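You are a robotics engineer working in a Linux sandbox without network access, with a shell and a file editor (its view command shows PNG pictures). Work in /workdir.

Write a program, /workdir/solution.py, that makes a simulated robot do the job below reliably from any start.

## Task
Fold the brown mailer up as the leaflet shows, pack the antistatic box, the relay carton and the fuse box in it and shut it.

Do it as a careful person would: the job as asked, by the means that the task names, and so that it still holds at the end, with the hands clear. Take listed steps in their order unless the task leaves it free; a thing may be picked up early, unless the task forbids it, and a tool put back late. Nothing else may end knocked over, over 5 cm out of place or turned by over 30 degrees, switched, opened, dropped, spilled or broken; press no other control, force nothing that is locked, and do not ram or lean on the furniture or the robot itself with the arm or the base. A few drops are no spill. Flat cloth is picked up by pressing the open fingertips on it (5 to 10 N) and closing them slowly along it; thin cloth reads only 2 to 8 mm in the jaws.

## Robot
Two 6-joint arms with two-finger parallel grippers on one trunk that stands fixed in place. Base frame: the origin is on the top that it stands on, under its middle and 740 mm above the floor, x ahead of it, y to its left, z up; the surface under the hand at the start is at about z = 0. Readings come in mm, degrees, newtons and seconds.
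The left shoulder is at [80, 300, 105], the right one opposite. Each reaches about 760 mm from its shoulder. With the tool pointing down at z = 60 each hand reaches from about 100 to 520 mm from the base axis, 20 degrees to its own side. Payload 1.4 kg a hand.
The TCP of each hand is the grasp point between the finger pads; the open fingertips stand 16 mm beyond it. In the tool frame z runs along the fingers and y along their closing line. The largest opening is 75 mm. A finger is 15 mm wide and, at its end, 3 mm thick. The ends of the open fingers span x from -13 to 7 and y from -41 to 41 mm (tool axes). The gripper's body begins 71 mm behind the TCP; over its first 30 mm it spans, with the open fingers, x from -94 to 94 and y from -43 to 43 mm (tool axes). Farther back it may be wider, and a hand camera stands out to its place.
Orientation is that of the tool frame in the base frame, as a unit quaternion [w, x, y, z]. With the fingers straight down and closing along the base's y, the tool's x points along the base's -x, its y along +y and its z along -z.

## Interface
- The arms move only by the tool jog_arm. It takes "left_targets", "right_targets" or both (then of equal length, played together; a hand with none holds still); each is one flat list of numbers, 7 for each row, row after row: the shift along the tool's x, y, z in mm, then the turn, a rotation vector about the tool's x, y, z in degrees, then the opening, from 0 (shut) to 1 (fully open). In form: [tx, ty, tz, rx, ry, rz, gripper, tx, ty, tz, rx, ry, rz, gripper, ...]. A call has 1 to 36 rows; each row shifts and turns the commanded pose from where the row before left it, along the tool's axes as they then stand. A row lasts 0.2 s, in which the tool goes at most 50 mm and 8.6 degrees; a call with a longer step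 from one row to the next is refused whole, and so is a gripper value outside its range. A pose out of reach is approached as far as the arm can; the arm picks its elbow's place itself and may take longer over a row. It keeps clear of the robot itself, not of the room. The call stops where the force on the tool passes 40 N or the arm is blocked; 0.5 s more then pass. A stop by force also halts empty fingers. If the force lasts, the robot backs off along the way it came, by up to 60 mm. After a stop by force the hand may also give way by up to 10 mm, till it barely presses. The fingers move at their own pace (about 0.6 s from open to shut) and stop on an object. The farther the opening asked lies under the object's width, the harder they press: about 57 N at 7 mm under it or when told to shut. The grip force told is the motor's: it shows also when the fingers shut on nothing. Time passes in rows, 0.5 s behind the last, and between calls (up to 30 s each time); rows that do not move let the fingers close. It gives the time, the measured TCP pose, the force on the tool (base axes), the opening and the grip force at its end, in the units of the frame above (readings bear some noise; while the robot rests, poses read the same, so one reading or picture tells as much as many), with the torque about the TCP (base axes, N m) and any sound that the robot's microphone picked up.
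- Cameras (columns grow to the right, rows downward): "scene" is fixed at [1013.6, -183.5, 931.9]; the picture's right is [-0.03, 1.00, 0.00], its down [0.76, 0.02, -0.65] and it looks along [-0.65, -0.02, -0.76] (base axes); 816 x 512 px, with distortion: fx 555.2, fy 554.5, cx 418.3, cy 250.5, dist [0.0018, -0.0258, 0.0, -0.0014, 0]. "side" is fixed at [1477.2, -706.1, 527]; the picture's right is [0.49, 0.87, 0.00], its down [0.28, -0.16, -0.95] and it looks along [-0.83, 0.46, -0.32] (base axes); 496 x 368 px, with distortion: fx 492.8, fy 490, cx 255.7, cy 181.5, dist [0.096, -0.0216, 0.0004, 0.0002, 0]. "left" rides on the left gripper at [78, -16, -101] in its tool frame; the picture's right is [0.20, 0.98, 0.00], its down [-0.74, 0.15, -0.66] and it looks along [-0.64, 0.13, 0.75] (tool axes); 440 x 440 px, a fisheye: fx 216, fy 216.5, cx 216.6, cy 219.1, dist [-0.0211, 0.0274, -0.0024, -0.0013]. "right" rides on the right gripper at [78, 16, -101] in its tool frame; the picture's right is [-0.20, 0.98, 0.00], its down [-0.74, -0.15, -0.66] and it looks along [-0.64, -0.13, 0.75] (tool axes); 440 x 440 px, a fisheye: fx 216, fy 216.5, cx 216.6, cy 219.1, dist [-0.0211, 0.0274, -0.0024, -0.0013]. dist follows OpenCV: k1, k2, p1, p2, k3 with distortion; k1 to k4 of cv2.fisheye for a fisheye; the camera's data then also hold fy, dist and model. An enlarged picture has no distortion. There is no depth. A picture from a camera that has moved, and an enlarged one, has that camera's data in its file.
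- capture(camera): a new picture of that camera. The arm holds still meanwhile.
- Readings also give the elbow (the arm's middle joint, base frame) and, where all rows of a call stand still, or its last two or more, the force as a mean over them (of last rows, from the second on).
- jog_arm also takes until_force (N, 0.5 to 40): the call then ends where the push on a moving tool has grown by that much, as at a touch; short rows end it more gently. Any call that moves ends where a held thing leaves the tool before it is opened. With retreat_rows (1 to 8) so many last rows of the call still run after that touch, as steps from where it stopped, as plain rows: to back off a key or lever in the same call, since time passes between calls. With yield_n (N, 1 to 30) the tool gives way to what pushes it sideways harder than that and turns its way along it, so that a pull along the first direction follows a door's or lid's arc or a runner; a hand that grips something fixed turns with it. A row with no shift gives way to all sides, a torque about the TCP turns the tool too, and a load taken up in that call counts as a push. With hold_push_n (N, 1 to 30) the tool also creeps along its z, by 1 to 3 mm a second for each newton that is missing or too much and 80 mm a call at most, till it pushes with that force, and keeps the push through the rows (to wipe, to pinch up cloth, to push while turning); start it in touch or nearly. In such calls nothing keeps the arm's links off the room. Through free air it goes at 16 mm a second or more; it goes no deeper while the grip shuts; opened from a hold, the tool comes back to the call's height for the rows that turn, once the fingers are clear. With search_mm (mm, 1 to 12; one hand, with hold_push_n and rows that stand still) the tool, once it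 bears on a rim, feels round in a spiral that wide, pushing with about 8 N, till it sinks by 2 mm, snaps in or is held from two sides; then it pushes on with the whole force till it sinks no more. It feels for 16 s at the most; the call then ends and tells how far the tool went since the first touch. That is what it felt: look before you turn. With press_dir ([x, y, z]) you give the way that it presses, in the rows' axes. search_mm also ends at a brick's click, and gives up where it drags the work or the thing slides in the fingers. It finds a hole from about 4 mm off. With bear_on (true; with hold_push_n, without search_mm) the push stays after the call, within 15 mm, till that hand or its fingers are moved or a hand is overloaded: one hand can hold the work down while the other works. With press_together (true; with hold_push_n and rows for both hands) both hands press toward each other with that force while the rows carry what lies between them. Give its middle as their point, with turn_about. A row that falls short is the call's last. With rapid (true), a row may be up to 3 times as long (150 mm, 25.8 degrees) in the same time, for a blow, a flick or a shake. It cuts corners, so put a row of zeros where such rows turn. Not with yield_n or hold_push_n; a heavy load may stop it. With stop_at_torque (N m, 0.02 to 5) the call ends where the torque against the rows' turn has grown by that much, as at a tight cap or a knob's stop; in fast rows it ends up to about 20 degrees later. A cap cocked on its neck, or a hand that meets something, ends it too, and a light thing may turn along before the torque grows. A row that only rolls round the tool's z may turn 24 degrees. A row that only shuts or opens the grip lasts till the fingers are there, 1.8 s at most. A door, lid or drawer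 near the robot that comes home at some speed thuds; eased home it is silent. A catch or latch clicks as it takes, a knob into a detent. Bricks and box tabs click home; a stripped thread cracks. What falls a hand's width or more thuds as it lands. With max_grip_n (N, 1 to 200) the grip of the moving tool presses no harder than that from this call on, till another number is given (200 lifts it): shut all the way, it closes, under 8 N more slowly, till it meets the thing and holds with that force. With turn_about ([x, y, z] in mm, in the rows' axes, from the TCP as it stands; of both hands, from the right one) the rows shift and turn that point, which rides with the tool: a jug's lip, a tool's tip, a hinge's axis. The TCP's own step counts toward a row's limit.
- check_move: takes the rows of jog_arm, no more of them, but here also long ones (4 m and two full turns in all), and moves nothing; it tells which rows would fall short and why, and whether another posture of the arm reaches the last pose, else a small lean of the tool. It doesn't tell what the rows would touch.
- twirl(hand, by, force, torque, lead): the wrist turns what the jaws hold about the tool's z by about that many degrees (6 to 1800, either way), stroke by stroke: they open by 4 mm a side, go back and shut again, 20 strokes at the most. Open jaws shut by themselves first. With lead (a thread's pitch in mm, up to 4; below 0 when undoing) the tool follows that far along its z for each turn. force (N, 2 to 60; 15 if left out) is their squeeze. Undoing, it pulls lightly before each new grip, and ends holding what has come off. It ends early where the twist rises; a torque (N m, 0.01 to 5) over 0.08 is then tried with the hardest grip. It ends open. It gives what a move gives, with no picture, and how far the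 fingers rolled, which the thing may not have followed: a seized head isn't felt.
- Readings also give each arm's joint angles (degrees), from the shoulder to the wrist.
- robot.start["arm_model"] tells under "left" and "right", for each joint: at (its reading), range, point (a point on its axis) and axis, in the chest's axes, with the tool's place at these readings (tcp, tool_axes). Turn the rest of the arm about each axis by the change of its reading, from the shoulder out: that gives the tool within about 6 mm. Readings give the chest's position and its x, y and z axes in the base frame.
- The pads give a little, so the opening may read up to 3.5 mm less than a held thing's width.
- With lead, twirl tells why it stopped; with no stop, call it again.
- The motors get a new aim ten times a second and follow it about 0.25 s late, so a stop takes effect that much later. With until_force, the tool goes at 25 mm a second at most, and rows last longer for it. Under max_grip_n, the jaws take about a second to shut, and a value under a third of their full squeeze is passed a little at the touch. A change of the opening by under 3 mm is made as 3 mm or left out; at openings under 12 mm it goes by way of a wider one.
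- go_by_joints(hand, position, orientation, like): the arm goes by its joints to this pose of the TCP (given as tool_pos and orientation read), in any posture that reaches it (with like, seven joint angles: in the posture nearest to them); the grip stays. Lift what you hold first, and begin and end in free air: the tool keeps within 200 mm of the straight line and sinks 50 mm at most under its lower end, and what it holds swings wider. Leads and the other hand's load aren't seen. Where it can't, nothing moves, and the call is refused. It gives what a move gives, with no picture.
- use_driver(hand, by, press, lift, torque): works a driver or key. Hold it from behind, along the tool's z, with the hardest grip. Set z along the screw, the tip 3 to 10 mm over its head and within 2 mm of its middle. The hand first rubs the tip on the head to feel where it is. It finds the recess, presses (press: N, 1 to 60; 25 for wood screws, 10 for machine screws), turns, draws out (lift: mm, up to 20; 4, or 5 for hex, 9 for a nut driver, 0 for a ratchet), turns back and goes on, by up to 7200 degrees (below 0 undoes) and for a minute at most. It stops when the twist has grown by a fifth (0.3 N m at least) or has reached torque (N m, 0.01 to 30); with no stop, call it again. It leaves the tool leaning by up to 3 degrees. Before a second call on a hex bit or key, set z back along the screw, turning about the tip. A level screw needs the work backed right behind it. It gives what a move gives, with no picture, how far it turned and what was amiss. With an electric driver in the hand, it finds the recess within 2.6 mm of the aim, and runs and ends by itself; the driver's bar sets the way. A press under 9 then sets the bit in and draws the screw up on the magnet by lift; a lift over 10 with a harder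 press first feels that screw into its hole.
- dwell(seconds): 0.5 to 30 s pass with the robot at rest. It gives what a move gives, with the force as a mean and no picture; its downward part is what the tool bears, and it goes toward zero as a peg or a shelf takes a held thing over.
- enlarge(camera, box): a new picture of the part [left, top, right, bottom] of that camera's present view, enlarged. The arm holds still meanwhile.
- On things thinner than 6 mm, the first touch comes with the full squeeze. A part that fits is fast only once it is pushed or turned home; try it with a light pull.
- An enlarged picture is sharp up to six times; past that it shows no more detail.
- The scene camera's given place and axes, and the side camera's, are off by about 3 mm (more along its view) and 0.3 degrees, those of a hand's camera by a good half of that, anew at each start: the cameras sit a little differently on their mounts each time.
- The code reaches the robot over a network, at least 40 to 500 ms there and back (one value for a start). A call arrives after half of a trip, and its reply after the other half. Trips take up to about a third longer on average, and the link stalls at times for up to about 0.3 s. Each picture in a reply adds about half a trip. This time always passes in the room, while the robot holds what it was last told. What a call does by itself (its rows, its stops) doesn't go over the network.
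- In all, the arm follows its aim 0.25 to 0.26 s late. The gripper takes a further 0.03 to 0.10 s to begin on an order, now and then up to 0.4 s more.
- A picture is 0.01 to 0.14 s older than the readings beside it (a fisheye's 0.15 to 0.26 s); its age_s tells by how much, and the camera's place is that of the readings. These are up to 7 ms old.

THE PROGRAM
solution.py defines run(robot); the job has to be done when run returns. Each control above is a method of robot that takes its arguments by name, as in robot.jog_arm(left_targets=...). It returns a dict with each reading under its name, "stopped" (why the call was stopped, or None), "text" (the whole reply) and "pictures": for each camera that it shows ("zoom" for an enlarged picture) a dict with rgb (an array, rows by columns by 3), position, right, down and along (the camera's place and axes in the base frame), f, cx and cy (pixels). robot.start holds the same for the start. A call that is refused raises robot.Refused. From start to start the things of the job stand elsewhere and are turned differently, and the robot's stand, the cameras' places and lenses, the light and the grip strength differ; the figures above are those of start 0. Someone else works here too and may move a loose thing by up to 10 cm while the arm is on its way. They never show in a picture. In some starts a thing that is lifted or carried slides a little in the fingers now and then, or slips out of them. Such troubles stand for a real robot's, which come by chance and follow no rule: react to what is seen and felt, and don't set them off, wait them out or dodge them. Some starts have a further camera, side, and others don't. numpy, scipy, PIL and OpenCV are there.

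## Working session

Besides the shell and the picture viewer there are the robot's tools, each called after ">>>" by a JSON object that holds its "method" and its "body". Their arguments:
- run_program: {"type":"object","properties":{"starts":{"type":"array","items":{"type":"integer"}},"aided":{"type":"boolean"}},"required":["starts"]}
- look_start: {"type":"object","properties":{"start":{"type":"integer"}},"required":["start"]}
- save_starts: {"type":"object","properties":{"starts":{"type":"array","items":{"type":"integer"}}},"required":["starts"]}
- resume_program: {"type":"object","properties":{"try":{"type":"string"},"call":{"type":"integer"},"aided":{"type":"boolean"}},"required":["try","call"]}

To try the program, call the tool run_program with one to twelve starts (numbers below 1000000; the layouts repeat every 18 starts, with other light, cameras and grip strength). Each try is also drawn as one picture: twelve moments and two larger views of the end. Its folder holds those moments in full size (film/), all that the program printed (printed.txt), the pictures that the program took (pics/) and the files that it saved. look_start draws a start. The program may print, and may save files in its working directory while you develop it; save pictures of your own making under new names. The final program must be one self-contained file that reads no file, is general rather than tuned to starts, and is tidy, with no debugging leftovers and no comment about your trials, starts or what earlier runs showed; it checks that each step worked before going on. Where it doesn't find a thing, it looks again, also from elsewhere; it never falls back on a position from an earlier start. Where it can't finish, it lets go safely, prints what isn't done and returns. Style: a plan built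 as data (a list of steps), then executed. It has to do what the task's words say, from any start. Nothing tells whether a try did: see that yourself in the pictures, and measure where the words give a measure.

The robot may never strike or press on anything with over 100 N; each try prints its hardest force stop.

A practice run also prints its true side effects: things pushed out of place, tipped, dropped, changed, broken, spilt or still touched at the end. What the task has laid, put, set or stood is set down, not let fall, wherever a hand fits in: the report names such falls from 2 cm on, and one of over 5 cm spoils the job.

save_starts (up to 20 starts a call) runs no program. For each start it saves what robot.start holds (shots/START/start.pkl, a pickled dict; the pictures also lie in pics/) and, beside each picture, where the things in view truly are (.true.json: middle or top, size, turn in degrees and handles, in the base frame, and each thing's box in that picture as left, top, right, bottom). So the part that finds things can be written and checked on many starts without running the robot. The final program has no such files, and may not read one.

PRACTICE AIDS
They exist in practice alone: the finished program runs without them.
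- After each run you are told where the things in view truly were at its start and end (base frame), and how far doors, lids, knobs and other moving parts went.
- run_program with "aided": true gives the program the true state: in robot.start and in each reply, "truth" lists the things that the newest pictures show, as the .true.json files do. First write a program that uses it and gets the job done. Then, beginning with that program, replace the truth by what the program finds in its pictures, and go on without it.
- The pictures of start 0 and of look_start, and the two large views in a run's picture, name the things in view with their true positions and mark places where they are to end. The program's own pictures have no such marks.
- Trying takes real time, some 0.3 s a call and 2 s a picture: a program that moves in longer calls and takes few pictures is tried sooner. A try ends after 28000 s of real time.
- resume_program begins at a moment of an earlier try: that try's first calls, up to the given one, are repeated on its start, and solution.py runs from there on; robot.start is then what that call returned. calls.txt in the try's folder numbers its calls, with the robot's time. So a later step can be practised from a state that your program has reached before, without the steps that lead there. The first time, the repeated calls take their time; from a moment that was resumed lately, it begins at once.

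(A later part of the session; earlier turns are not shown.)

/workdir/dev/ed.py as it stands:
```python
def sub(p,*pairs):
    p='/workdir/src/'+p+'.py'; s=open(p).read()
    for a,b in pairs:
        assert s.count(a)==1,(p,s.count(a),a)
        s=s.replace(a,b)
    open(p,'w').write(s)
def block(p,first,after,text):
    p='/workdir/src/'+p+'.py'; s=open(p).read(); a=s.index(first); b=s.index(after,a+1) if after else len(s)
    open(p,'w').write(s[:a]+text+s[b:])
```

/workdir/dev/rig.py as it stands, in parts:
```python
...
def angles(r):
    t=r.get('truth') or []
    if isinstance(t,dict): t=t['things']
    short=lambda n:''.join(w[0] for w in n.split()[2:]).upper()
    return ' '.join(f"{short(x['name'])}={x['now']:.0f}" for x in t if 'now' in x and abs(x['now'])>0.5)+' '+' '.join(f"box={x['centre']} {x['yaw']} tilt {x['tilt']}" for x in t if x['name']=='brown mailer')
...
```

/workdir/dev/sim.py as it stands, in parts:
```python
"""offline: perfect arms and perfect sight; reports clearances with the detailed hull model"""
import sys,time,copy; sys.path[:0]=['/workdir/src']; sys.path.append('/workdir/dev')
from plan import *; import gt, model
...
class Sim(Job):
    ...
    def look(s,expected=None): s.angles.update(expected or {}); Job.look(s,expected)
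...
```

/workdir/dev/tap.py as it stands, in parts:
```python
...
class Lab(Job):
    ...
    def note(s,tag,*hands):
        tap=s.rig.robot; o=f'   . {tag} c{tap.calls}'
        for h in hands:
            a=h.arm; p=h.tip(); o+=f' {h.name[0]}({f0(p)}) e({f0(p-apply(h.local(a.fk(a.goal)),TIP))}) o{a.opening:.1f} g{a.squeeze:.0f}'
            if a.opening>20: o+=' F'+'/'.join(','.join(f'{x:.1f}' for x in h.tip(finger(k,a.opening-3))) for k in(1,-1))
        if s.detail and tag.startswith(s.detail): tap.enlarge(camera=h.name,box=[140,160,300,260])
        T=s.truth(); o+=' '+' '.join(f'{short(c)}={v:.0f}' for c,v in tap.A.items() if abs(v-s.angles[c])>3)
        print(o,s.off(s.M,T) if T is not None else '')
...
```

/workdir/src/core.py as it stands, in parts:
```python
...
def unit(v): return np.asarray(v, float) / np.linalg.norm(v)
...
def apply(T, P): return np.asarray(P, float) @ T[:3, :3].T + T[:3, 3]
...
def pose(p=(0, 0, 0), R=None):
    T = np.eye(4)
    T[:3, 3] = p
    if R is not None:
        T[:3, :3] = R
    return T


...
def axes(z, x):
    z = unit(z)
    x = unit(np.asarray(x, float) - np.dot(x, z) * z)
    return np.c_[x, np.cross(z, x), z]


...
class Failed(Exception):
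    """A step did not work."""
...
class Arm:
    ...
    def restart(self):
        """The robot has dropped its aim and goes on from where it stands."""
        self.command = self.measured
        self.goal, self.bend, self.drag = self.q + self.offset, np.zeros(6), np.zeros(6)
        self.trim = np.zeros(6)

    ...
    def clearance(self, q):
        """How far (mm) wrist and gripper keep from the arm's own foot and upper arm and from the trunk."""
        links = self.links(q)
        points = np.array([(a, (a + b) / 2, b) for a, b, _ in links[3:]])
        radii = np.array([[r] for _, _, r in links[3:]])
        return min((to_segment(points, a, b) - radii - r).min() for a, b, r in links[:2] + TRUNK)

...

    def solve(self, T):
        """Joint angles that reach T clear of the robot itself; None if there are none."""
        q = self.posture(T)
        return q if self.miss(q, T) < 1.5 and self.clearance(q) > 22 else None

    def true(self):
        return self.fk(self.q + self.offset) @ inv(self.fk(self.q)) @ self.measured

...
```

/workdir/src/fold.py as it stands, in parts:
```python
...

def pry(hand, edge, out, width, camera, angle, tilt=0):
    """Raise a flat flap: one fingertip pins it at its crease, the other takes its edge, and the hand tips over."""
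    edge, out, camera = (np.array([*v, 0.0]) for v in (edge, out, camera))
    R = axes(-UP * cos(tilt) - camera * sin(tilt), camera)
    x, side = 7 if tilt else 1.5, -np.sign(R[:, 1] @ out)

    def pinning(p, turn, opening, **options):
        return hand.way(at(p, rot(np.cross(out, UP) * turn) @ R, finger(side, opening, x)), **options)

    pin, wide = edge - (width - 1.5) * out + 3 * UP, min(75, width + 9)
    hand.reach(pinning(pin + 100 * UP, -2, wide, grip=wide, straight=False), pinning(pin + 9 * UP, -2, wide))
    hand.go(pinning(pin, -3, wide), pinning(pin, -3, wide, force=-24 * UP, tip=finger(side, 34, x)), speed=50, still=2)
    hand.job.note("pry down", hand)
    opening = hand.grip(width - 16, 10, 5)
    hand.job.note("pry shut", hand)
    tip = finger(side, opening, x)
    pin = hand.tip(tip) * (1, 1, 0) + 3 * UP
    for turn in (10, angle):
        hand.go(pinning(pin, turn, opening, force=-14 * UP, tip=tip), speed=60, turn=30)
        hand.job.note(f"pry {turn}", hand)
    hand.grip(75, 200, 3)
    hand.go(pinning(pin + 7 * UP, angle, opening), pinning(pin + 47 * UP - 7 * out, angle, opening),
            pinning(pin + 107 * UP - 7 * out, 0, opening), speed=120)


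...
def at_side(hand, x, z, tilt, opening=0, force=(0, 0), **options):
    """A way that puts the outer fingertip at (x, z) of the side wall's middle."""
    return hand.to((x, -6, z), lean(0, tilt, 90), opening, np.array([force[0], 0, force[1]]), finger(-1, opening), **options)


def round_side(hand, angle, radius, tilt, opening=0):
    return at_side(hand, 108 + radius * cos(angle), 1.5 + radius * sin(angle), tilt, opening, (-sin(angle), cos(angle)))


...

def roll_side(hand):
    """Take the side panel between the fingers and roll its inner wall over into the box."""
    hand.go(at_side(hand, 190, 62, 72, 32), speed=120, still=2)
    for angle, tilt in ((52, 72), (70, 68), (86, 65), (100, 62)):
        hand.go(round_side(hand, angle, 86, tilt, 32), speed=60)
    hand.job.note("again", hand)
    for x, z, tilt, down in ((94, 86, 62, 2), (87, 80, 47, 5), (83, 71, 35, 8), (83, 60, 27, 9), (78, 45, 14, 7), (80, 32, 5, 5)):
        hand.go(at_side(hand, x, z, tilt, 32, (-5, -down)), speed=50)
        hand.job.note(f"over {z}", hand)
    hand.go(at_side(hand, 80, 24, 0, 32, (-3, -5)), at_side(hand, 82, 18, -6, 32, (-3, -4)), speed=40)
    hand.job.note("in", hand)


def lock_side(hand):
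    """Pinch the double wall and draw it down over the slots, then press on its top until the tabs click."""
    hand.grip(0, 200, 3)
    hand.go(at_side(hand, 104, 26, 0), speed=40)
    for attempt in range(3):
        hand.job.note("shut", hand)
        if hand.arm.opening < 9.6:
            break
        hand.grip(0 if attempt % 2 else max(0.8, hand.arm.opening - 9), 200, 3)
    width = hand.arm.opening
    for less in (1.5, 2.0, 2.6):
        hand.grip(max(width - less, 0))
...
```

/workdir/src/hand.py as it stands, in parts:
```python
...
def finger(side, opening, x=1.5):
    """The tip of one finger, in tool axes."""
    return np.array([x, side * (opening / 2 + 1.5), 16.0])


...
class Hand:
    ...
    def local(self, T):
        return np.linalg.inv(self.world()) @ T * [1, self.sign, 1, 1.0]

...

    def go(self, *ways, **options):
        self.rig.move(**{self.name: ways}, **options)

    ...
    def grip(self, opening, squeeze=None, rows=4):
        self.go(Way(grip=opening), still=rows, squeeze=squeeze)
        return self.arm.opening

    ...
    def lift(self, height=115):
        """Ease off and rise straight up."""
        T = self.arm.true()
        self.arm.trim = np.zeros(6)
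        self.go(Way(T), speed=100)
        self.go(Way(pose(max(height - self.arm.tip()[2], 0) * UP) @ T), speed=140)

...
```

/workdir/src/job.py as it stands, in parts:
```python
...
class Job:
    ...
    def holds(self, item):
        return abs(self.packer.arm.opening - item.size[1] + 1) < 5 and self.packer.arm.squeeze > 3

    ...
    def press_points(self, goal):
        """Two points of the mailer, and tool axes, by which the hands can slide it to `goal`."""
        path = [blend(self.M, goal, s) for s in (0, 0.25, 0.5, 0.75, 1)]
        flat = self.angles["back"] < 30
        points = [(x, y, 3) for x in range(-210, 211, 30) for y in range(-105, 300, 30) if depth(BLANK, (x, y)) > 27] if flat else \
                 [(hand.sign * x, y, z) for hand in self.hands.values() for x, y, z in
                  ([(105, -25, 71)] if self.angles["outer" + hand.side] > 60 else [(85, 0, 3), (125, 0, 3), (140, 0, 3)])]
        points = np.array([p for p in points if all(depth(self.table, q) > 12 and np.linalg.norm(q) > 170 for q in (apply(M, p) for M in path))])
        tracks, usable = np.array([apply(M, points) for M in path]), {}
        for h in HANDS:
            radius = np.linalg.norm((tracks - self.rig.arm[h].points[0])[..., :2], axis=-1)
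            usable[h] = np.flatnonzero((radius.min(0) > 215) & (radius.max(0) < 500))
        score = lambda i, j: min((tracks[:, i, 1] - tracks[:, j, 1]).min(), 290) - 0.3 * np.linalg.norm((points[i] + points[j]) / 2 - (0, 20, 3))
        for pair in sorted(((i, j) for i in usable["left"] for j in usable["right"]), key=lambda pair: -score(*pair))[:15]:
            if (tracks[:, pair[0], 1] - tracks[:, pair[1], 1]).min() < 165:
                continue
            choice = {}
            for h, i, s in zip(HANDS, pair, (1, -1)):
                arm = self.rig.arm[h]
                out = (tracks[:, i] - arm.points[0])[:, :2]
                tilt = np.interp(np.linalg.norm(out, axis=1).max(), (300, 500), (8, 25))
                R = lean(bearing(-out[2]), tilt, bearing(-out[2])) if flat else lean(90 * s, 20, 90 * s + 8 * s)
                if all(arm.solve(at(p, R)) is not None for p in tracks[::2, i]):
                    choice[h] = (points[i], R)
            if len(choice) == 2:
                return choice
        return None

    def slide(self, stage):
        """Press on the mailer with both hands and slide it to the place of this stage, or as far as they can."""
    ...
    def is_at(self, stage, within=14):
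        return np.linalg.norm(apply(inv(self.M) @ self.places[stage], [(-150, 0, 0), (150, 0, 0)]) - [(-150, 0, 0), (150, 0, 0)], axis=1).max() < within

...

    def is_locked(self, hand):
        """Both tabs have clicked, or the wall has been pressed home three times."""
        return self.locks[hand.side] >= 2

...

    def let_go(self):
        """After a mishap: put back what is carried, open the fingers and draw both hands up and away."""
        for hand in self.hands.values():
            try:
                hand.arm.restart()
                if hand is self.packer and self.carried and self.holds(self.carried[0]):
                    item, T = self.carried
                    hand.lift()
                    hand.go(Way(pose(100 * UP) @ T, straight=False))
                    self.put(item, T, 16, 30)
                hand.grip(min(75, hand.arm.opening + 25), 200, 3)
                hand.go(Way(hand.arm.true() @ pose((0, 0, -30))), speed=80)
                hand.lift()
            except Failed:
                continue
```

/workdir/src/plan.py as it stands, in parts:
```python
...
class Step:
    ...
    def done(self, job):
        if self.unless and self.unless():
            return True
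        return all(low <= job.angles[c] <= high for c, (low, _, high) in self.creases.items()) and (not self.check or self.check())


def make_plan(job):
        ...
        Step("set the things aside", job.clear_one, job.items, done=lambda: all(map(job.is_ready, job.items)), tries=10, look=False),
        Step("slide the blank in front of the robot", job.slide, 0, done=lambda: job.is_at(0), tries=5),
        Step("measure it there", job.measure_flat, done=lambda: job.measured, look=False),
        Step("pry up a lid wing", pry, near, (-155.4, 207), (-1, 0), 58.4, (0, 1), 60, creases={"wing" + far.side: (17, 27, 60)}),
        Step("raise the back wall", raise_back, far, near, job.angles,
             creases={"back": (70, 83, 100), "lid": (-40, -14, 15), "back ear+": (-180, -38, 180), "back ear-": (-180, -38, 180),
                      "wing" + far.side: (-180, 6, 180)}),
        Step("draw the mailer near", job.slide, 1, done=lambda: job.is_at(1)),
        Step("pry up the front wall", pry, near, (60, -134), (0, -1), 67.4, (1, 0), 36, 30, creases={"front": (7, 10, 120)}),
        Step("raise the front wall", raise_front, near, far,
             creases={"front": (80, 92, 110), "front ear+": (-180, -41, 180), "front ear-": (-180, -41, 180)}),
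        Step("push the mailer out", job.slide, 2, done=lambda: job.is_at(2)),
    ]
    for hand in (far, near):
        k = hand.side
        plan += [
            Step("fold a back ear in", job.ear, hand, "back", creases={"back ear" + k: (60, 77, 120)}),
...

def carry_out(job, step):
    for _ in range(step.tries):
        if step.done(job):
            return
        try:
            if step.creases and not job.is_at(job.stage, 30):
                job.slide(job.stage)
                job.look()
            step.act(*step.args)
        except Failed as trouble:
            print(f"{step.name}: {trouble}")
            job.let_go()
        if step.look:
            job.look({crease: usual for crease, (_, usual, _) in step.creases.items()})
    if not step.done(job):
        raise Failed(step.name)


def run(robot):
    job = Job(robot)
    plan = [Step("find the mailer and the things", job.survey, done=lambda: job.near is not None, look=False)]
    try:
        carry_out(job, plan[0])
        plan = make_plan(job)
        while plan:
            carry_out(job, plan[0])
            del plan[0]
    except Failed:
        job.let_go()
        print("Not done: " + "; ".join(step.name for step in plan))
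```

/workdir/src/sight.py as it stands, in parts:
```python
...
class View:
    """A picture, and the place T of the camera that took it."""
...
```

View /workdir/out/m1.png

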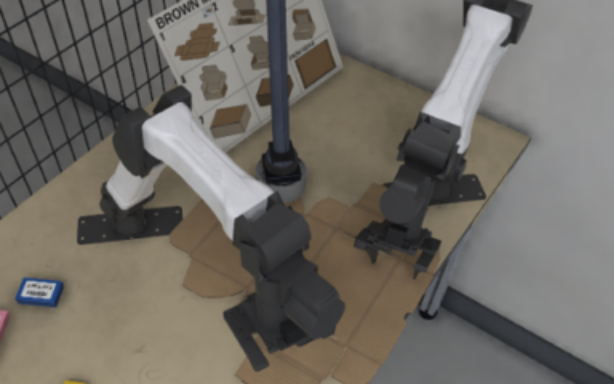

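```bash
cd /workdir/dev; cat > /tmp/e.py <<'E'
import sys; sys.path.insert(0,'/workdir/dev')
from ed import *
sub('fold',("def pry(hand, edge, out, width, camera, angle, tilt=0):","def pry(hand, edge, out, width, camera, angle):"),
("""    R = axes(-UP * cos(tilt) - camera * sin(tilt), camera)
    x, side = 7 if tilt else 1.5, -np.sign(R[:, 1] @ out)
""","""    R = axes(-UP, camera)
    side = -np.sign(R[:, 1] @ out)
"""),("finger(side, opening, x)), **options)","finger(side, opening)), **options)"),("force=-24 * UP, tip=finger(side, 34, x))","force=-23 * UP, tip=finger(side, 34))"),("tip = finger(side, opening, x)\n    pin","tip = finger(side, opening)\n    pin"))
sub('plan',("(1, 0), 36, 30,","(1, 0), 35,"))
sub('core',("def solve(self, T):","def solve(self, T, clear=22):"),("self.clearance(q) > 22","self.clearance(q) > clear"))
sub('job',("arm.solve(at(p, R)) is not None for p in tracks[::2, i]","arm.solve(at(p, R), 50) is not None for p in tracks[::2, i]"),("(radius.min(0) > 215)","(radius.min(0) > 235)"))
block('job','    def let_go(self):',None,'''    def let_go(self):
        """After a mishap: put back what is carried, open the fingers and draw both hands up and away."""
        for hand in self.hands.values():
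            arm = hand.arm
            for escape in (-30 * arm.true()[:3, 2], 20 * UP + 30 * unit((arm.tip() - arm.points[0]) * (1, 1, 0))):
                try:
                    arm.restart()
                    if hand is self.packer and self.carried and self.holds(self.carried[0]):
                        item, T = self.carried
                        hand.lift()
                        hand.go(Way(pose(100 * UP) @ T, straight=False))
                        self.put(item, T, 16, 30)
                    hand.grip(min(75, arm.opening + 25), 200, 3)
                    hand.go(Way(pose(escape) @ arm.true()), speed=80)
                    hand.lift()
                    break
                except Failed:
                    continue
''')
block('fold','def roll_side(hand):','def lock_side','''def roll_side(hand):
    """Take the side panel between the fingers and roll its inner wall over into the box."""
    hand.go(at_side(hand, 190, 62, 72, 32), speed=120, still=2)
    for angle, tilt in ((52, 72), (70, 68), (86, 65), (100, 62)):
        hand.go(round_side(hand, angle, 86, tilt, 32), speed=60)
    hand.job.note("again", hand)
    shift = np.clip(hand.lag()[0] + 1, 0, 10)    # a wall that is pushed past upright swings the ears into the way
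    roll = ((94, 86, 62, 4, 2), (87, 80, 47, 4, 5), (83, 71, 35, 3, 8), (83, 60, 27, 2, 9), (78, 45, 14, 2, 7))
    for first in (0, 2, 2):
        for x, z, tilt, inward, down in roll[first:]:
            hand.go(at_side(hand, x + shift, z, tilt, 32, (-inward, -down)), speed=50)
            hand.job.note(f"over {z}", hand)
            shift += 0.7 * max(hand.lag()[0], 0) * (z < 85)
        if hand.lag()[2] < 15:
            break
        shift += 3
        hand.go(at_side(hand, 90 + shift, 80, 35, 32), speed=50, still=2)
    else:
        raise Failed("the inner wall doesn't go down")
    hand.go(*[at_side(hand, x + shift, z, tilt, 32, (-3, -5)) for x, z, tilt in ((80, 32, 5), (80, 24, 0), (82, 18, -6))], speed=40)
    hand.job.note("in", hand)


''')
sub('hand',("    def go(self, *ways, **options):",'''    def lag(self):
        """How far the fingertips stand from their goal."""
        return self.tip() - apply(self.local(self.arm.fk(self.arm.goal)), TIP)

    def go(self, *ways, **options):'''))
E
python /tmp/e.py; cat > vs.py <<'E'
from tap import *
def load(f):
    d=pickle.load(open(f,'rb')); V=[]
    for v in d['views']:
        L=dict(v['lens']); L['rgb']=cv2.imdecode(L['rgb'],1); w=View(L,v['camera']); w.T,w.table,w.posture=v['T'],v['table'],v['posture']; V.append(w)
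    d['views']=V; return d
def sheet(ims,h=400):
    return np.hstack([cv2.resize(i,(int(i.shape[1]*h/i.shape[0]),h),interpolation=cv2.INTER_AREA if i.shape[0]>h else cv2.INTER_CUBIC) for i in ims])
def stack(rows):
    w=max(r.shape[1] for r in rows); return np.vstack([np.pad(r,((0,0),(0,w-r.shape[1]),(0,0))) for r in rows])
if __name__=='__main__':
    rows=[]
    for a in sys.argv[1:]:
        r,s,n=a.split(':'); d=load(f'/workdir/runs/{r}_start{s}/look{int(n):02d}.pkl'); print(a,d['step'],[(v.camera,*v.size) for v in d['views']])
        rows.append(sheet([v.lens['rgb'][:(290 if v.camera in HANDS else None),:,::-1] for v in d['views']],300))
    cv2.imwrite('/workdir/out/m1.png',stack(rows))
E
python vs.py 060:3:17 060:3:27 061:5:15 061:5:19; grep -c look ../runs/05[89]*/out.txt ../runs/06*/out.txt | tr '\n' ' '
```

```text
060:3:17 fold a front ear in [('left', np.int64(440), np.int64(440)), ('right', np.int64(440), np.int64(440)), ('scene', np.int64(816), np.int64(510)), ('side', np.int64(496), np.int64(369))]
060:3:27 pack the relay carton [('left', np.int64(440), np.int64(440)), ('right', np.int64(440), np.int64(440)), ('scene', np.int64(816), np.int64(510)), ('side', np.int64(496), np.int64(369))]
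061:5:15 pry up the front wall [('left', np.int64(440), np.int64(440)), ('right', np.int64(440), np.int64(440)), ('scene', np.int64(816), np.int64(510)), ('side', np.int64(496), np.int64(369))]
061:5:19 fold a front ear in [('left', np.int64(440), np.int64(440)), ('right', np.int64(440), np.int64(440)), ('scene', np.int64(816), np.int64(510)), ('side', np.int64(496), np.int64(369))]
../runs/058_start4/out.txt:3 ../runs/059_start1/out.txt:0 ../runs/059_start3/out.txt:10 ../runs/059_start5/out.txt:15 ../runs/059_start8/out.txt:0 ../runs/060_start1/out.txt:8 ../runs/060_start3/out.txt:26 ../runs/060_start5/out.txt:10 ../runs/060_start8/out.txt:0 ../runs/061_start1/out.txt:7 ../runs/061_start12/out.txt:9 ../runs/061_start13/out.txt:0 ../runs/061_start3/out.txt:8 ../runs/061_start5/out.txt:20 ../runs/061_start8/out.txt:10 
```

View /workdir/out/m1.png

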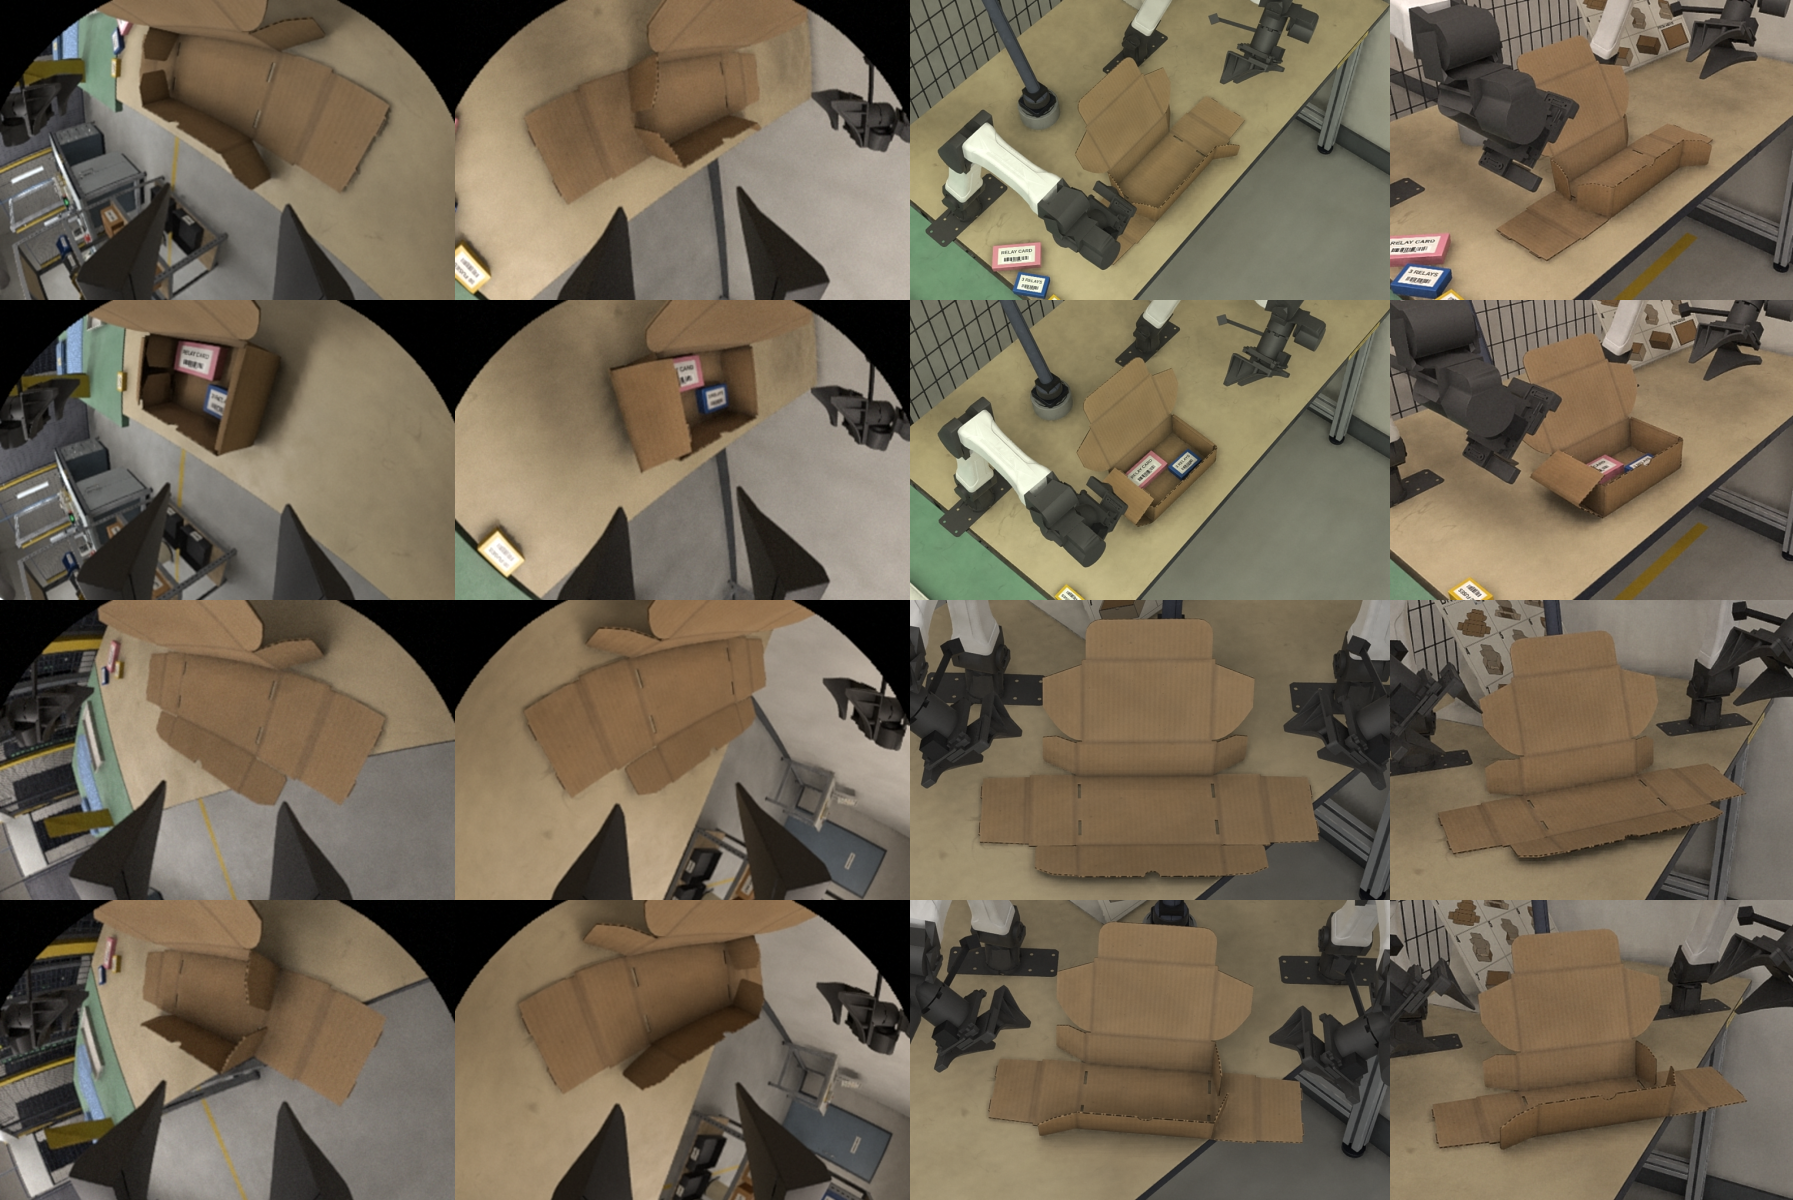

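```bash
cd /workdir/dev; cat > /tmp/e.py <<'E'
import sys; sys.path.insert(0,'/workdir/dev')
from ed import *
block('plan','def carry_out(job, step):','def run(','''def carry_out(job, step):
    for _ in range(step.tries):
        if step.done(job):
            return
        for action in (partial(attempt, job, step), partial(inspect, job, step)):
            try:
                action()
            except Failed as trouble:
                print(f"{step.name}: {trouble}")
                job.let_go()
    if not step.done(job):
        raise Failed(step.name)


def attempt(job, step):
    if step.creases and not job.is_at(job.stage, 35) and not any(map(job.is_half_up, job.hands.values())):
        job.slide(job.stage)
        job.look()
    step.act(*step.args)


def inspect(job, step):
    if step.look:
        job.look({crease: usual for crease, (_, usual, _) in step.creases.items()})


''')
sub('job',('''    def is_locked(self, hand):''','''    def is_half_up(self, hand):
        return self.angles["outer" + hand.side] > 10 and not self.is_locked(hand)

    def is_locked(self, hand):'''))
E
python /tmp/e.py; python sim.py 13 99 23 2>&1 | tail -5; python t6.py 0 2>&1 | tail -20 | cut -c1-150
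```

```text
  [49 slide [150  15   3] [-150   15    3] [ 0. -0.  0.] [0. 0. 0.] z [np.float64(3.0), np.float64(3.0)]] r  off 4deg 5mm q=[-16.  54.  26.  78.  99. 
0 ok right set_:r set_:f slid:0 11s
1 ok left set_:a set_:r set_:f slid:0 11s
2 ok left set_:a set_:r set_:f slid:0 11s
3 ok left set_:a set_:r set_:f slid:-1 slid:0 11s
4 ok right set_:a- set_:r set_:a- set_:f set_:a- draw:a set_:a slid:-1 slid:0 13s
5 ok right set_:a set_:r- set_:f set_:r- draw:r set_:r slid:-1 slid:0 13s
6 ok left set_:a set_:r set_:f slid:0 12s
7 ok left set_:a set_:r set_:f slid:0 12s
8 ok right set_:a- set_:r set_:a- draw:a set_:a slid:-1 slid:0 12s
```

```bash
cd /workdir/dev; cat t6.py; python t6.py 1 2>&1 | tail -20 | cut -c1-150
```

```text
from sim import *
ims=[]
K=int(sys.argv[1])
for n in range(K*9,K*9+9):
    t0=time.time(); log=[]
    for name in('set_aside','draw_near','slide'):
        def wrapf(f,name=name):
            def g(s,x):
                r=f(s,x); log.append(name[:4]+':'+(x.name[0] if name!='slide' else str(s.stage))+('-' if r is False else '')); return r
            return g
        setattr(Sim,name,wrapf(getattr(Job,name)))
    JOB.find_blank=FB; j=Sim(n,False); j.survey(); JOB.find_blank=lambda v:(None,0); P=make_plan(j); it0=[i.outline() for i in j.items]; M0=j.M; room=j.room(None)
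    try: carry_out(j,P[0]); carry_out(j,P[1]); ok='ok'
    except Failed as e: ok='FAIL '+str(e)
    if ok=='ok':
        fin=[i.T for i in j.items]; j.M=j.places[2]; j.stage=2; j.packing=True
        for st in P[2:]:
            if st.name.startswith('pack'): j.report=True; carry_out(j,st)
            elif j.report: break
            else: j.angles.update({c:u for c,(_,u,_) in st.creases.items()}); j.look()
        for i,T in zip(j.items,fin): i.T=T
    print(n,ok,j.near.name,' '.join(log),f'{time.time()-t0:.0f}s')
    im=cv2.cvtColor(((room>0)*120+60).astype(np.uint8),cv2.COLOR_GRAY2BGR); px=lambda P:[np.round((P[:,:2]-CORNER)[:,::-1]/CELL).astype(np.int32)]
    cv2.polylines(im,px(apply(M0,lifted(BLANK))),True,(0,140,255))
    for o,i in zip(it0,j.items): cv2.polylines(im,px(o),True,(255,255,255)); cv2.fillPoly(im,px(i.outline()),(0,0,255))
    im=im[80:285,60:350].copy(); cv2.putText(im,str(n),(3,14),0,0.5,(0,255,255),1); ims.append(im)
cv2.imwrite(f'/workdir/out/p{K}.png',np.vstack([np.hstack(ims[i:i+3]) for i in range(0,9,3)]))
9 ok right set_:a set_:r- draw:r slid:0 13s
  [56 slide [210  15   3] [-120  195    3] [ 0. -0.  0.] [0. 0. 0.] z [np.float64(3.0), np.float64(3.0)]] r  own(23, cam/foot)@1/1
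  [57 slide [210  15   3] [-120  195    3] [ 0. -0.  0.] [0. 0. 0.] z [np.float64(3.0), np.float64(3.0)]] r  own(21, cam/foot)@2/2
  [58 slide [210  15   3] [-120  195    3] [ 0. -0.  0.] [0. 0. 0.] z [np.float64(3.0), np.float64(3.0)]] r  own(21, cam/foot)@1/1
  [59 slide [210  15   3] [-120  195    3] [ 0. -0.  0.] [0. 0. 0.] z [np.float64(3.0), np.float64(3.0)]] r  own(22, cam/foot)@1/6
10 ok left set_:a set_:r set_:f slid:0 11s
11 ok right set_:a set_:r set_:f slid:0 12s
12 ok left set_:a set_:r set_:f slid:0 12s
13 ok right set_:a set_:r slid:-1 slid:0 13s
  [61 slide [150  15   3] [-150   15    3] [ 0. -0.  0.] [0. 0. 0.] z [np.float64(3.0), np.float64(3.0)]] r  own(22, cam/foot)@1/1
  [62 slide [150  15   3] [-150   15    3] [ 0. -0.  0.] [0. 0. 0.] z [np.float64(3.0), np.float64(3.0)]] r  own(21, cam/foot)@2/2
  [63 slide [150  15   3] [-150   15    3] [ 0. -0.  0.] [0. 0. 0.] z [np.float64(3.0), np.float64(3.0)]] r  own(21, cam/foot)@1/1
  [64 slide [150  15   3] [-150   15    3] [ 0. -0.  0.] [0. 0. 0.] z [np.float64(3.0), np.float64(3.0)]] r  own(21, cam/foot)@1/6
14 ok left set_:a set_:r set_:f- set_:f slid:-1 slid:0 13s
15 ok left set_:a set_:r set_:f slid:0 12s
16 ok left set_:a set_:r set_:f slid:0 12s
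17 ok left set_:a set_:r set_:f slid:0 11s
```

>>> {"method": "run_program", "body": {"starts": [1,5,12,13], "aided": true}}

```text
start 1: the program ran to its end; ended at 950 s after 556 calls; force stops 0; side effects: none; picture: runs/062_start1/film.png
truly, at the start (base frame, mm): brown mailer middle [274.0, 231.0, 2.0], turned 112.0 degrees; antistatic box middle [121.0, -80.0, 9.0], turned -18.0 degrees; brown mailer inside top [270.0, 230.0, 3.0], turned 112.0 degrees; relay carton middle [329.0, -202.0, 9.0], turned 40.0 degrees; fuse box middle [414.0, -94.0, 9.0], turned 42.0 degrees; brown mailer front wall middle [367.0, 269.0, 2.0], turned to 0.0 degrees (shut 90.0, open 0.0); brown mailer right front ear middle [315.0, 393.0, 2.0], turned to -0.0 degrees (shut 90.0, open 0.0); brown mailer left front ear middle [416.0, 143.0, 2.0], turned to -0.0 degrees (shut 90.0, open 0.0); brown mailer right outer wall middle [221.0, 363.0, 2.0], turned to 0.0 degrees (shut 90.0, open 0.0); brown mailer left outer wall middle [327.0, 99.0, 2.0], turned to 0.0 degrees (shut 90.0, open 0.0); brown mailer right wall top middle [207.0, 398.0, 2.0], turned to 0.0 degrees (shut 90.0, open 0.0); brown mailer left wall top middle [341.0, 64.0, 2.0], turned to 0.0 degrees (shut 90.0, open 0.0); brown mailer back wall middle [180.0, 194.0, 2.0], turned to -0.0 degrees (shut 90.0, open 0.0); brown mailer right inner wall middle [193.0, 432.0, 2.0], turned to 0.0 degrees (shut 90.0, open 0.0); brown mailer right back ear middle [131.0, 319.0, 2.0], turned to 0.0 degrees (shut 90.0, open 0.0); brown mailer left inner wall middle [355.0, 30.0, 2.0], turned to 0.0 degrees (shut 90.0, open 0.0)
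truly, at the end (base frame, mm): brown mailer middle [343.0, 37.0, 2.0], turned 90.0 degrees; antistatic box middle [237.0, -307.0, 9.0], turned -134.0 degrees; brown mailer inside top [339.0, 37.0, 3.0], turned 90.0 degrees; relay carton middle [322.0, -331.0, 9.0], turned 16.0 degrees; fuse box middle [400.0, -333.0, 9.0], turned -58.0 degrees; brown mailer right lid wing middle [250.0, 160.0, 131.0], turned to 0.0 degrees (shut 90.0, open 0.0); brown mailer left wall top middle [342.0, -68.0, 70.0], turned to 80.1 degrees (shut 90.0, open 0.0); brown mailer left lid wing middle [251.0, -85.0, 132.0], turned to 6.0 degrees (shut 90.0, open 0.0); brown mailer right inner wall middle [344.0, 248.0, 25.0], turned to 14.2 degrees (shut 90.0, open 0.0); brown mailer right front ear middle [405.0, 171.0, 35.0], turned to 13.4 degrees (shut 90.0, open 0.0); brown mailer left outer wall middle [342.0, -72.0, 36.0], turned to 89.7 degrees (shut 90.0, open 0.0); brown mailer left front ear middle [380.0, -68.0, 36.0], turned to 89.6 degrees (shut 90.0, open 0.0); brown mailer right wall top middle [344.0, 216.0, 6.0], turned to 15.5 degrees (shut 90.0, open 0.0); brown mailer left inner wall middle [342.0, -65.0, 37.0], turned to 99.2 degrees (shut 90.0, open 0.0); brown mailer right back ear middle [305.0, 150.0, 35.0], turned to 74.6 degrees (shut 90.0, open 0.0); brown mailer left back ear middle [305.0, -68.0, 35.0], turned to 89.6 degrees (shut 90.0, open 0.0)
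truly, parts that move: brown mailer front wall turns from 90 (shut) to 0 (open) degrees: 0 at the start, 0 to 159.1 on the way, 87.6 at the end; brown mailer right front ear turns from 90 (shut) to 0 (open) degrees: -0 at the start, -70.7 to 138.6 on the way, 13.4 at the end; brown mailer left front ear turns from 90 (shut) to 0 (open) degrees: -0 at the start, -70.7 to 141.4 on the way, 89.6 at the end; brown mailer right outer wall turns from 90 (shut) to 0 (open) degrees: 0 at the start, -3.4 to 5.1 on the way, 2.7 at the end; brown mailer left outer wall turns from 90 (shut) to 0 (open) degrees: 0 at the start, -0.1 to 92.4 on the way, 89.7 at the end; brown mailer right wall top turns from 90 (shut) to 0 (open) degrees: 0 at the start, -1.5 to 18.4 on the way, 15.5 at the end; brown mailer left wall top turns from 90 (shut) to 0 (open) degrees: 0 at the start, -2.2 to 99 on the way, 80.1 at the end; brown mailer back wall turns from 90 (shut) to 0 (open) degrees: -0 at the start, -0.1 to 91.1 on the way, 88.5 at the end

start 5: the program ran to its end; ended at 634 s after 404 calls; force stops 2, the hardest at 41 N; side effects: none; picture: runs/062_start5/film.png
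truly, at the start (base frame, mm): brown mailer middle [239.0, -148.0, 2.0], turned 167.0 degrees; antistatic box middle [491.0, -236.0, 11.0], turned -125.0 degrees; brown mailer inside top [238.0, -152.0, 3.0], turned 167.0 degrees; relay carton middle [601.0, -319.0, 9.0], turned 104.0 degrees; fuse box middle [456.0, -353.0, 9.0], turned -32.0 degrees; brown mailer left back ear middle [349.0, -274.0, 2.0], turned to 0.0 degrees (shut 90.0, open 0.0); brown mailer left wall top middle [415.0, -187.0, 2.0], turned to -0.0 degrees (shut 90.0, open 0.0); brown mailer left inner wall middle [451.0, -195.0, 2.0], turned to -0.0 degrees (shut 90.0, open 0.0); brown mailer left lid wing middle [315.0, -370.0, 2.0], turned to 0.0 degrees (shut 90.0, open 0.0); brown mailer left outer wall middle [378.0, -179.0, 2.0], turned to -0.0 degrees (shut 90.0, open 0.0); brown mailer back wall middle [217.0, -246.0, 2.0], turned to 0.0 degrees (shut 90.0, open 0.0); brown mailer lid middle [195.0, -342.0, 2.0], turned to -0.0 degrees (shut 90.0, open 0.0); brown mailer left front ear middle [393.0, -81.0, 2.0], turned to -0.0 degrees (shut 90.0, open 0.0); brown mailer tuck flap middle [174.0, -435.0, 2.0], turned to -0.0 degrees (shut 90.0, open 0.0); brown mailer front wall middle [261.0, -50.0, 2.0], turned to -0.0 degrees (shut 90.0, open 0.0); brown mailer right back ear middle [86.0, -215.0, 2.0], turned to 0.0 degrees (shut 90.0, open 0.0)
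truly, at the end (base frame, mm): brown mailer middle [362.0, -66.0, 2.0], turned 85.0 degrees; antistatic box middle [277.0, -555.0, 9.0], turned 164.0 degrees; brown mailer inside top [358.0, -66.0, 3.0], turned 85.0 degrees; relay carton middle [357.0, -636.0, 9.0], turned -165.0 degrees; fuse box middle [319.0, -484.0, 9.0], turned 1.0 degrees; brown mailer right wall top middle [376.0, 84.0, 58.0], turned to 42.4 degrees (shut 90.0, open 0.0); brown mailer right inner wall middle [373.0, 52.0, 71.0], turned to 70.3 degrees (shut 90.0, open 0.0); brown mailer right lid wing middle [277.0, 65.0, 131.0], turned to 5.6 degrees (shut 90.0, open 0.0); brown mailer left lid wing middle [252.0, -179.0, 130.0], turned to 0.1 degrees (shut 90.0, open 0.0); brown mailer right outer wall middle [374.0, 63.0, 28.0], turned to 50.8 degrees (shut 90.0, open 0.0); brown mailer right front ear middle [412.0, 38.0, 37.0], turned to 82.5 degrees (shut 90.0, open 0.0); brown mailer left front ear middle [431.0, -206.0, 33.0], turned to -21.9 degrees (shut 90.0, open 0.0); brown mailer left inner wall middle [343.0, -282.0, 2.0], turned to 0.1 degrees (shut 90.0, open 0.0); brown mailer left wall top middle [346.0, -245.0, 2.0], turned to 0.1 degrees (shut 90.0, open 0.0); brown mailer right back ear middle [332.0, 46.0, 37.0], turned to 82.5 degrees (shut 90.0, open 0.0); brown mailer left outer wall middle [349.0, -208.0, 2.0], turned to 0.4 degrees (shut 90.0, open 0.0)
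truly, parts that move: brown mailer left back ear turns from 90 (shut) to 0 (open) degrees: 0 at the start, -73.6 to 0.3 on the way, -32.8 at the end; brown mailer left wall top turns from 90 (shut) to 0 (open) degrees: -0 at the start, -0.2 to 13 on the way, 0.1 at the end; brown mailer left inner wall turns from 90 (shut) to 0 (open) degrees: -0 at the start, -0 to 2.4 on the way, 0.1 at the end; brown mailer left lid wing turns from 90 (shut) to 0 (open) degrees: 0 at the start, 0 to 0.1 on the way, 0.1 at the end; brown mailer left outer wall turns from 90 (shut) to 0 (open) degrees: -0 at the start, -3.8 to 1.5 on the way, 0.4 at the end; brown mailer back wall turns from 90 (shut) to 0 (open) degrees: 0 at the start, -0.1 to 84.2 on the way, 84.1 at the end; brown mailer lid turns from 90 (shut) to 0 (open) degrees: -0 at the start, -42 to 14.2 on the way, -17 at the end; brown mailer left front ear turns from 90 (shut) to 0 (open) degrees: -0 at the start, -42.6 to 1.5 on the way, -21.9 at the end

start 12: the program ran to its end; ended at 570 s after 301 calls; force stops 0; side effects: none; picture: runs/062_start12/film.png
truly, at the start (base frame, mm): brown mailer middle [252.0, 260.0, 2.0], turned 111.0 degrees; antistatic box middle [365.0, -238.0, 9.0], turned 41.0 degrees; brown mailer inside top [249.0, 258.0, 3.0], turned 111.0 degrees; relay carton middle [203.0, -43.0, 9.0], turned -28.0 degrees; fuse box middle [346.0, -79.0, 9.0], turned 20.0 degrees; brown mailer front wall middle [346.0, 296.0, 2.0], turned to 0.0 degrees (shut 90.0, open 0.0); brown mailer left front ear middle [394.0, 170.0, 2.0], turned to -0.0 degrees (shut 90.0, open 0.0); brown mailer right front ear middle [296.0, 421.0, 2.0], turned to -0.0 degrees (shut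 90.0, open 0.0); brown mailer left outer wall middle [304.0, 127.0, 2.0], turned to 0.0 degrees (shut 90.0, open 0.0); brown mailer right outer wall middle [201.0, 392.0, 2.0], turned to 0.0 degrees (shut 90.0, open 0.0); brown mailer left wall top middle [318.0, 92.0, 2.0], turned to 0.0 degrees (shut 90.0, open 0.0); brown mailer left inner wall middle [331.0, 58.0, 2.0], turned to 0.0 degrees (shut 90.0, open 0.0); brown mailer right wall top middle [187.0, 427.0, 2.0], turned to 0.0 degrees (shut 90.0, open 0.0); brown mailer back wall middle [159.0, 223.0, 2.0], turned to -0.0 degrees (shut 90.0, open 0.0); brown mailer left back ear middle [209.0, 98.0, 2.0], turned to 0.0 degrees (shut 90.0, open 0.0); brown mailer right inner wall middle [174.0, 462.0, 2.0], turned to 0.0 degrees (shut 90.0, open 0.0)
truly, at the end (base frame, mm): brown mailer middle [392.0, 88.0, 3.0], turned 122.0 degrees; antistatic box middle [263.0, -301.0, 9.0], turned 46.0 degrees; brown mailer inside top [389.0, 86.0, 4.0], turned 122.0 degrees; relay carton middle [342.0, -324.0, 9.0], turned -150.0 degrees; fuse box middle [420.0, -330.0, 9.0], turned 1.0 degrees; brown mailer left lid wing middle [367.0, -69.0, 132.0], turned to 6.5 degrees (shut 90.0, open 0.0); brown mailer right front ear middle [387.0, 243.0, 33.0], turned to -12.7 degrees (shut 90.0, open 0.0); brown mailer right lid wing middle [236.0, 137.0, 127.0], turned to 0.2 degrees (shut 90.0, open 0.0); brown mailer left back ear middle [371.0, -64.0, 33.0], turned to -62.5 degrees (shut 90.0, open 0.0); brown mailer right outer wall middle [317.0, 209.0, 2.0], turned to 0.7 degrees (shut 90.0, open 0.0); brown mailer right wall top middle [297.0, 241.0, 2.0], turned to 0.3 degrees (shut 90.0, open 0.0); brown mailer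 right inner wall middle [278.0, 272.0, 2.0], turned to 0.3 degrees (shut 90.0, open 0.0); brown mailer left inner wall middle [506.0, -96.0, 6.0], turned to 0.2 degrees (shut 90.0, open 0.0); brown mailer front wall middle [452.0, 126.0, 36.0], turned to 83.0 degrees (shut 90.0, open 0.0); brown mailer right back ear middle [250.0, 155.0, 31.0], turned to -28.5 degrees (shut 90.0, open 0.0); brown mailer left wall top middle [487.0, -65.0, 5.0], turned to 0.3 degrees (shut 90.0, open 0.0)
truly, parts that move: brown mailer front wall turns from 90 (shut) to 0 (open) degrees: 0 at the start, 0 to 147.5 on the way, 83 at the end; brown mailer left front ear turns from 90 (shut) to 0 (open) degrees: -0 at the start, -29 to 0.3 on the way, -12.8 at the end; brown mailer right front ear turns from 90 (shut) to 0 (open) degrees: -0 at the start, -29 to 1.8 on the way, -12.7 at the end; brown mailer left outer wall turns from 90 (shut) to 0 (open) degrees: 0 at the start, -0.2 to 0.2 on the way, -0.2 at the end; brown mailer right outer wall turns from 90 (shut) to 0 (open) degrees: 0 at the start, -5.5 to 1.9 on the way, 0.7 at the end; brown mailer left wall top turns from 90 (shut) to 0 (open) degrees: 0 at the start, -0.1 to 0.5 on the way, 0.3 at the end; brown mailer left inner wall turns from 90 (shut) to 0 (open) degrees: 0 at the start, -0.1 to 0.3 on the way, 0.2 at the end; brown mailer right wall top turns from 90 (shut) to 0 (open) degrees: 0 at the start, 0 to 13.5 on the way, 0.3 at the end

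start 13: the program ran to its end; ended at 970 s after 556 calls; force stops 0; side effects: none; picture: runs/062_start13/film.png
truly, at the start (base frame, mm): brown mailer middle [255.0, 81.0, 2.0], turned 139.0 degrees; antistatic box middle [314.0, -328.0, 9.0], turned -46.0 degrees; brown mailer inside top [253.0, 78.0, 3.0], turned 139.0 degrees; relay carton middle [568.0, -166.0, 9.0], turned -147.0 degrees; fuse box middle [408.0, -397.0, 9.0], turned -17.0 degrees; brown mailer front wall middle [321.0, 156.0, 2.0], turned to 0.0 degrees (shut 90.0, open 0.0); brown mailer right front ear middle [219.0, 244.0, 2.0], turned to 0.0 degrees (shut 90.0, open 0.0); brown mailer left front ear middle [422.0, 67.0, 2.0], turned to 0.0 degrees (shut 90.0, open 0.0); brown mailer left lid wing middle [216.0, -151.0, 2.0], turned to 0.0 degrees (shut 90.0, open 0.0); brown mailer left inner wall middle [418.0, -62.0, 2.0], turned to 0.0 degrees (shut 90.0, open 0.0); brown mailer left back ear middle [292.0, -83.0, 2.0], turned to 0.0 degrees (shut 90.0, open 0.0); brown mailer left wall top middle [391.0, -38.0, 2.0], turned to 0.0 degrees (shut 90.0, open 0.0); brown mailer right outer wall middle [148.0, 174.0, 2.0], turned to 0.0 degrees (shut 90.0, open 0.0); brown mailer left outer wall middle [363.0, -13.0, 2.0], turned to 0.0 degrees (shut 90.0, open 0.0); brown mailer right wall top middle [120.0, 199.0, 2.0], turned to 0.0 degrees (shut 90.0, open 0.0); brown mailer right inner wall middle [92.0, 223.0, 2.0], turned to 0.0 degrees (shut 90.0, open 0.0)
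truly, at the end (base frame, mm): brown mailer middle [384.0, -21.0, 2.0], turned 105.0 degrees; antistatic box middle [367.0, -62.0, 12.0], turned 105.0 degrees; brown mailer inside top [380.0, -22.0, 3.0], turned 105.0 degrees; relay carton middle [404.0, 27.0, 12.0], turned -77.0 degrees; fuse box middle [425.0, -49.0, 12.0], turned 105.0 degrees; brown mailer left lid wing middle [335.0, -162.0, 133.0], turned to 1.5 degrees (shut 90.0, open 0.0); brown mailer right lid wing middle [272.0, 75.0, 133.0], turned to 5.5 degrees (shut 90.0, open 0.0); brown mailer right wall top middle [357.0, 80.0, 70.0], turned to 80.3 degrees (shut 90.0, open 0.0); brown mailer left wall top middle [412.0, -123.0, 70.0], turned to 80.3 degrees (shut 90.0, open 0.0); brown mailer right outer wall middle [356.0, 83.0, 36.0], turned to 89.7 degrees (shut 90.0, open 0.0); brown mailer right inner wall middle [358.0, 76.0, 37.0], turned to 99.1 degrees (shut 90.0, open 0.0); brown mailer left back ear middle [377.0, -132.0, 34.0], turned to 89.6 degrees (shut 90.0, open 0.0); brown mailer left outer wall middle [413.0, -126.0, 36.0], turned to 89.7 degrees (shut 90.0, open 0.0); brown mailer left inner wall middle [411.0, -119.0, 37.0], turned to 99.0 degrees (shut 90.0, open 0.0); brown mailer left front ear middle [447.0, -113.0, 35.0], turned to 89.6 degrees (shut 90.0, open 0.0); brown mailer lid middle [302.0, -44.0, 132.0], turned to -17.3 degrees (shut 90.0, open 0.0)
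truly, parts that move: brown mailer front wall turns from 90 (shut) to 0 (open) degrees: 0 at the start, 0 to 161 on the way, 89.4 at the end; brown mailer right front ear turns from 90 (shut) to 0 (open) degrees: 0 at the start, -77.1 to 135.5 on the way, 89.6 at the end; brown mailer left front ear turns from 90 (shut) to 0 (open) degrees: 0 at the start, -77.1 to 142.8 on the way, 89.6 at the end; brown mailer left lid wing turns from 90 (shut) to 0 (open) degrees: 0 at the start, 0 to 3.2 on the way, 1.5 at the end; brown mailer left inner wall turns from 90 (shut) to 0 (open) degrees: 0 at the start, 0 to 112.5 on the way, 99 at the end; brown mailer left back ear turns from 90 (shut) to 0 (open) degrees: 0 at the start, -75.4 to 151.7 on the way, 89.6 at the end; brown mailer left wall top turns from 90 (shut) to 0 (open) degrees: 0 at the start, -1.3 to 98.9 on the way, 80.3 at the end; brown mailer right outer wall turns from 90 (shut) to 0 (open) degrees: 0 at the start, 0 to 90.9 on the way, 89.7 at the end
```

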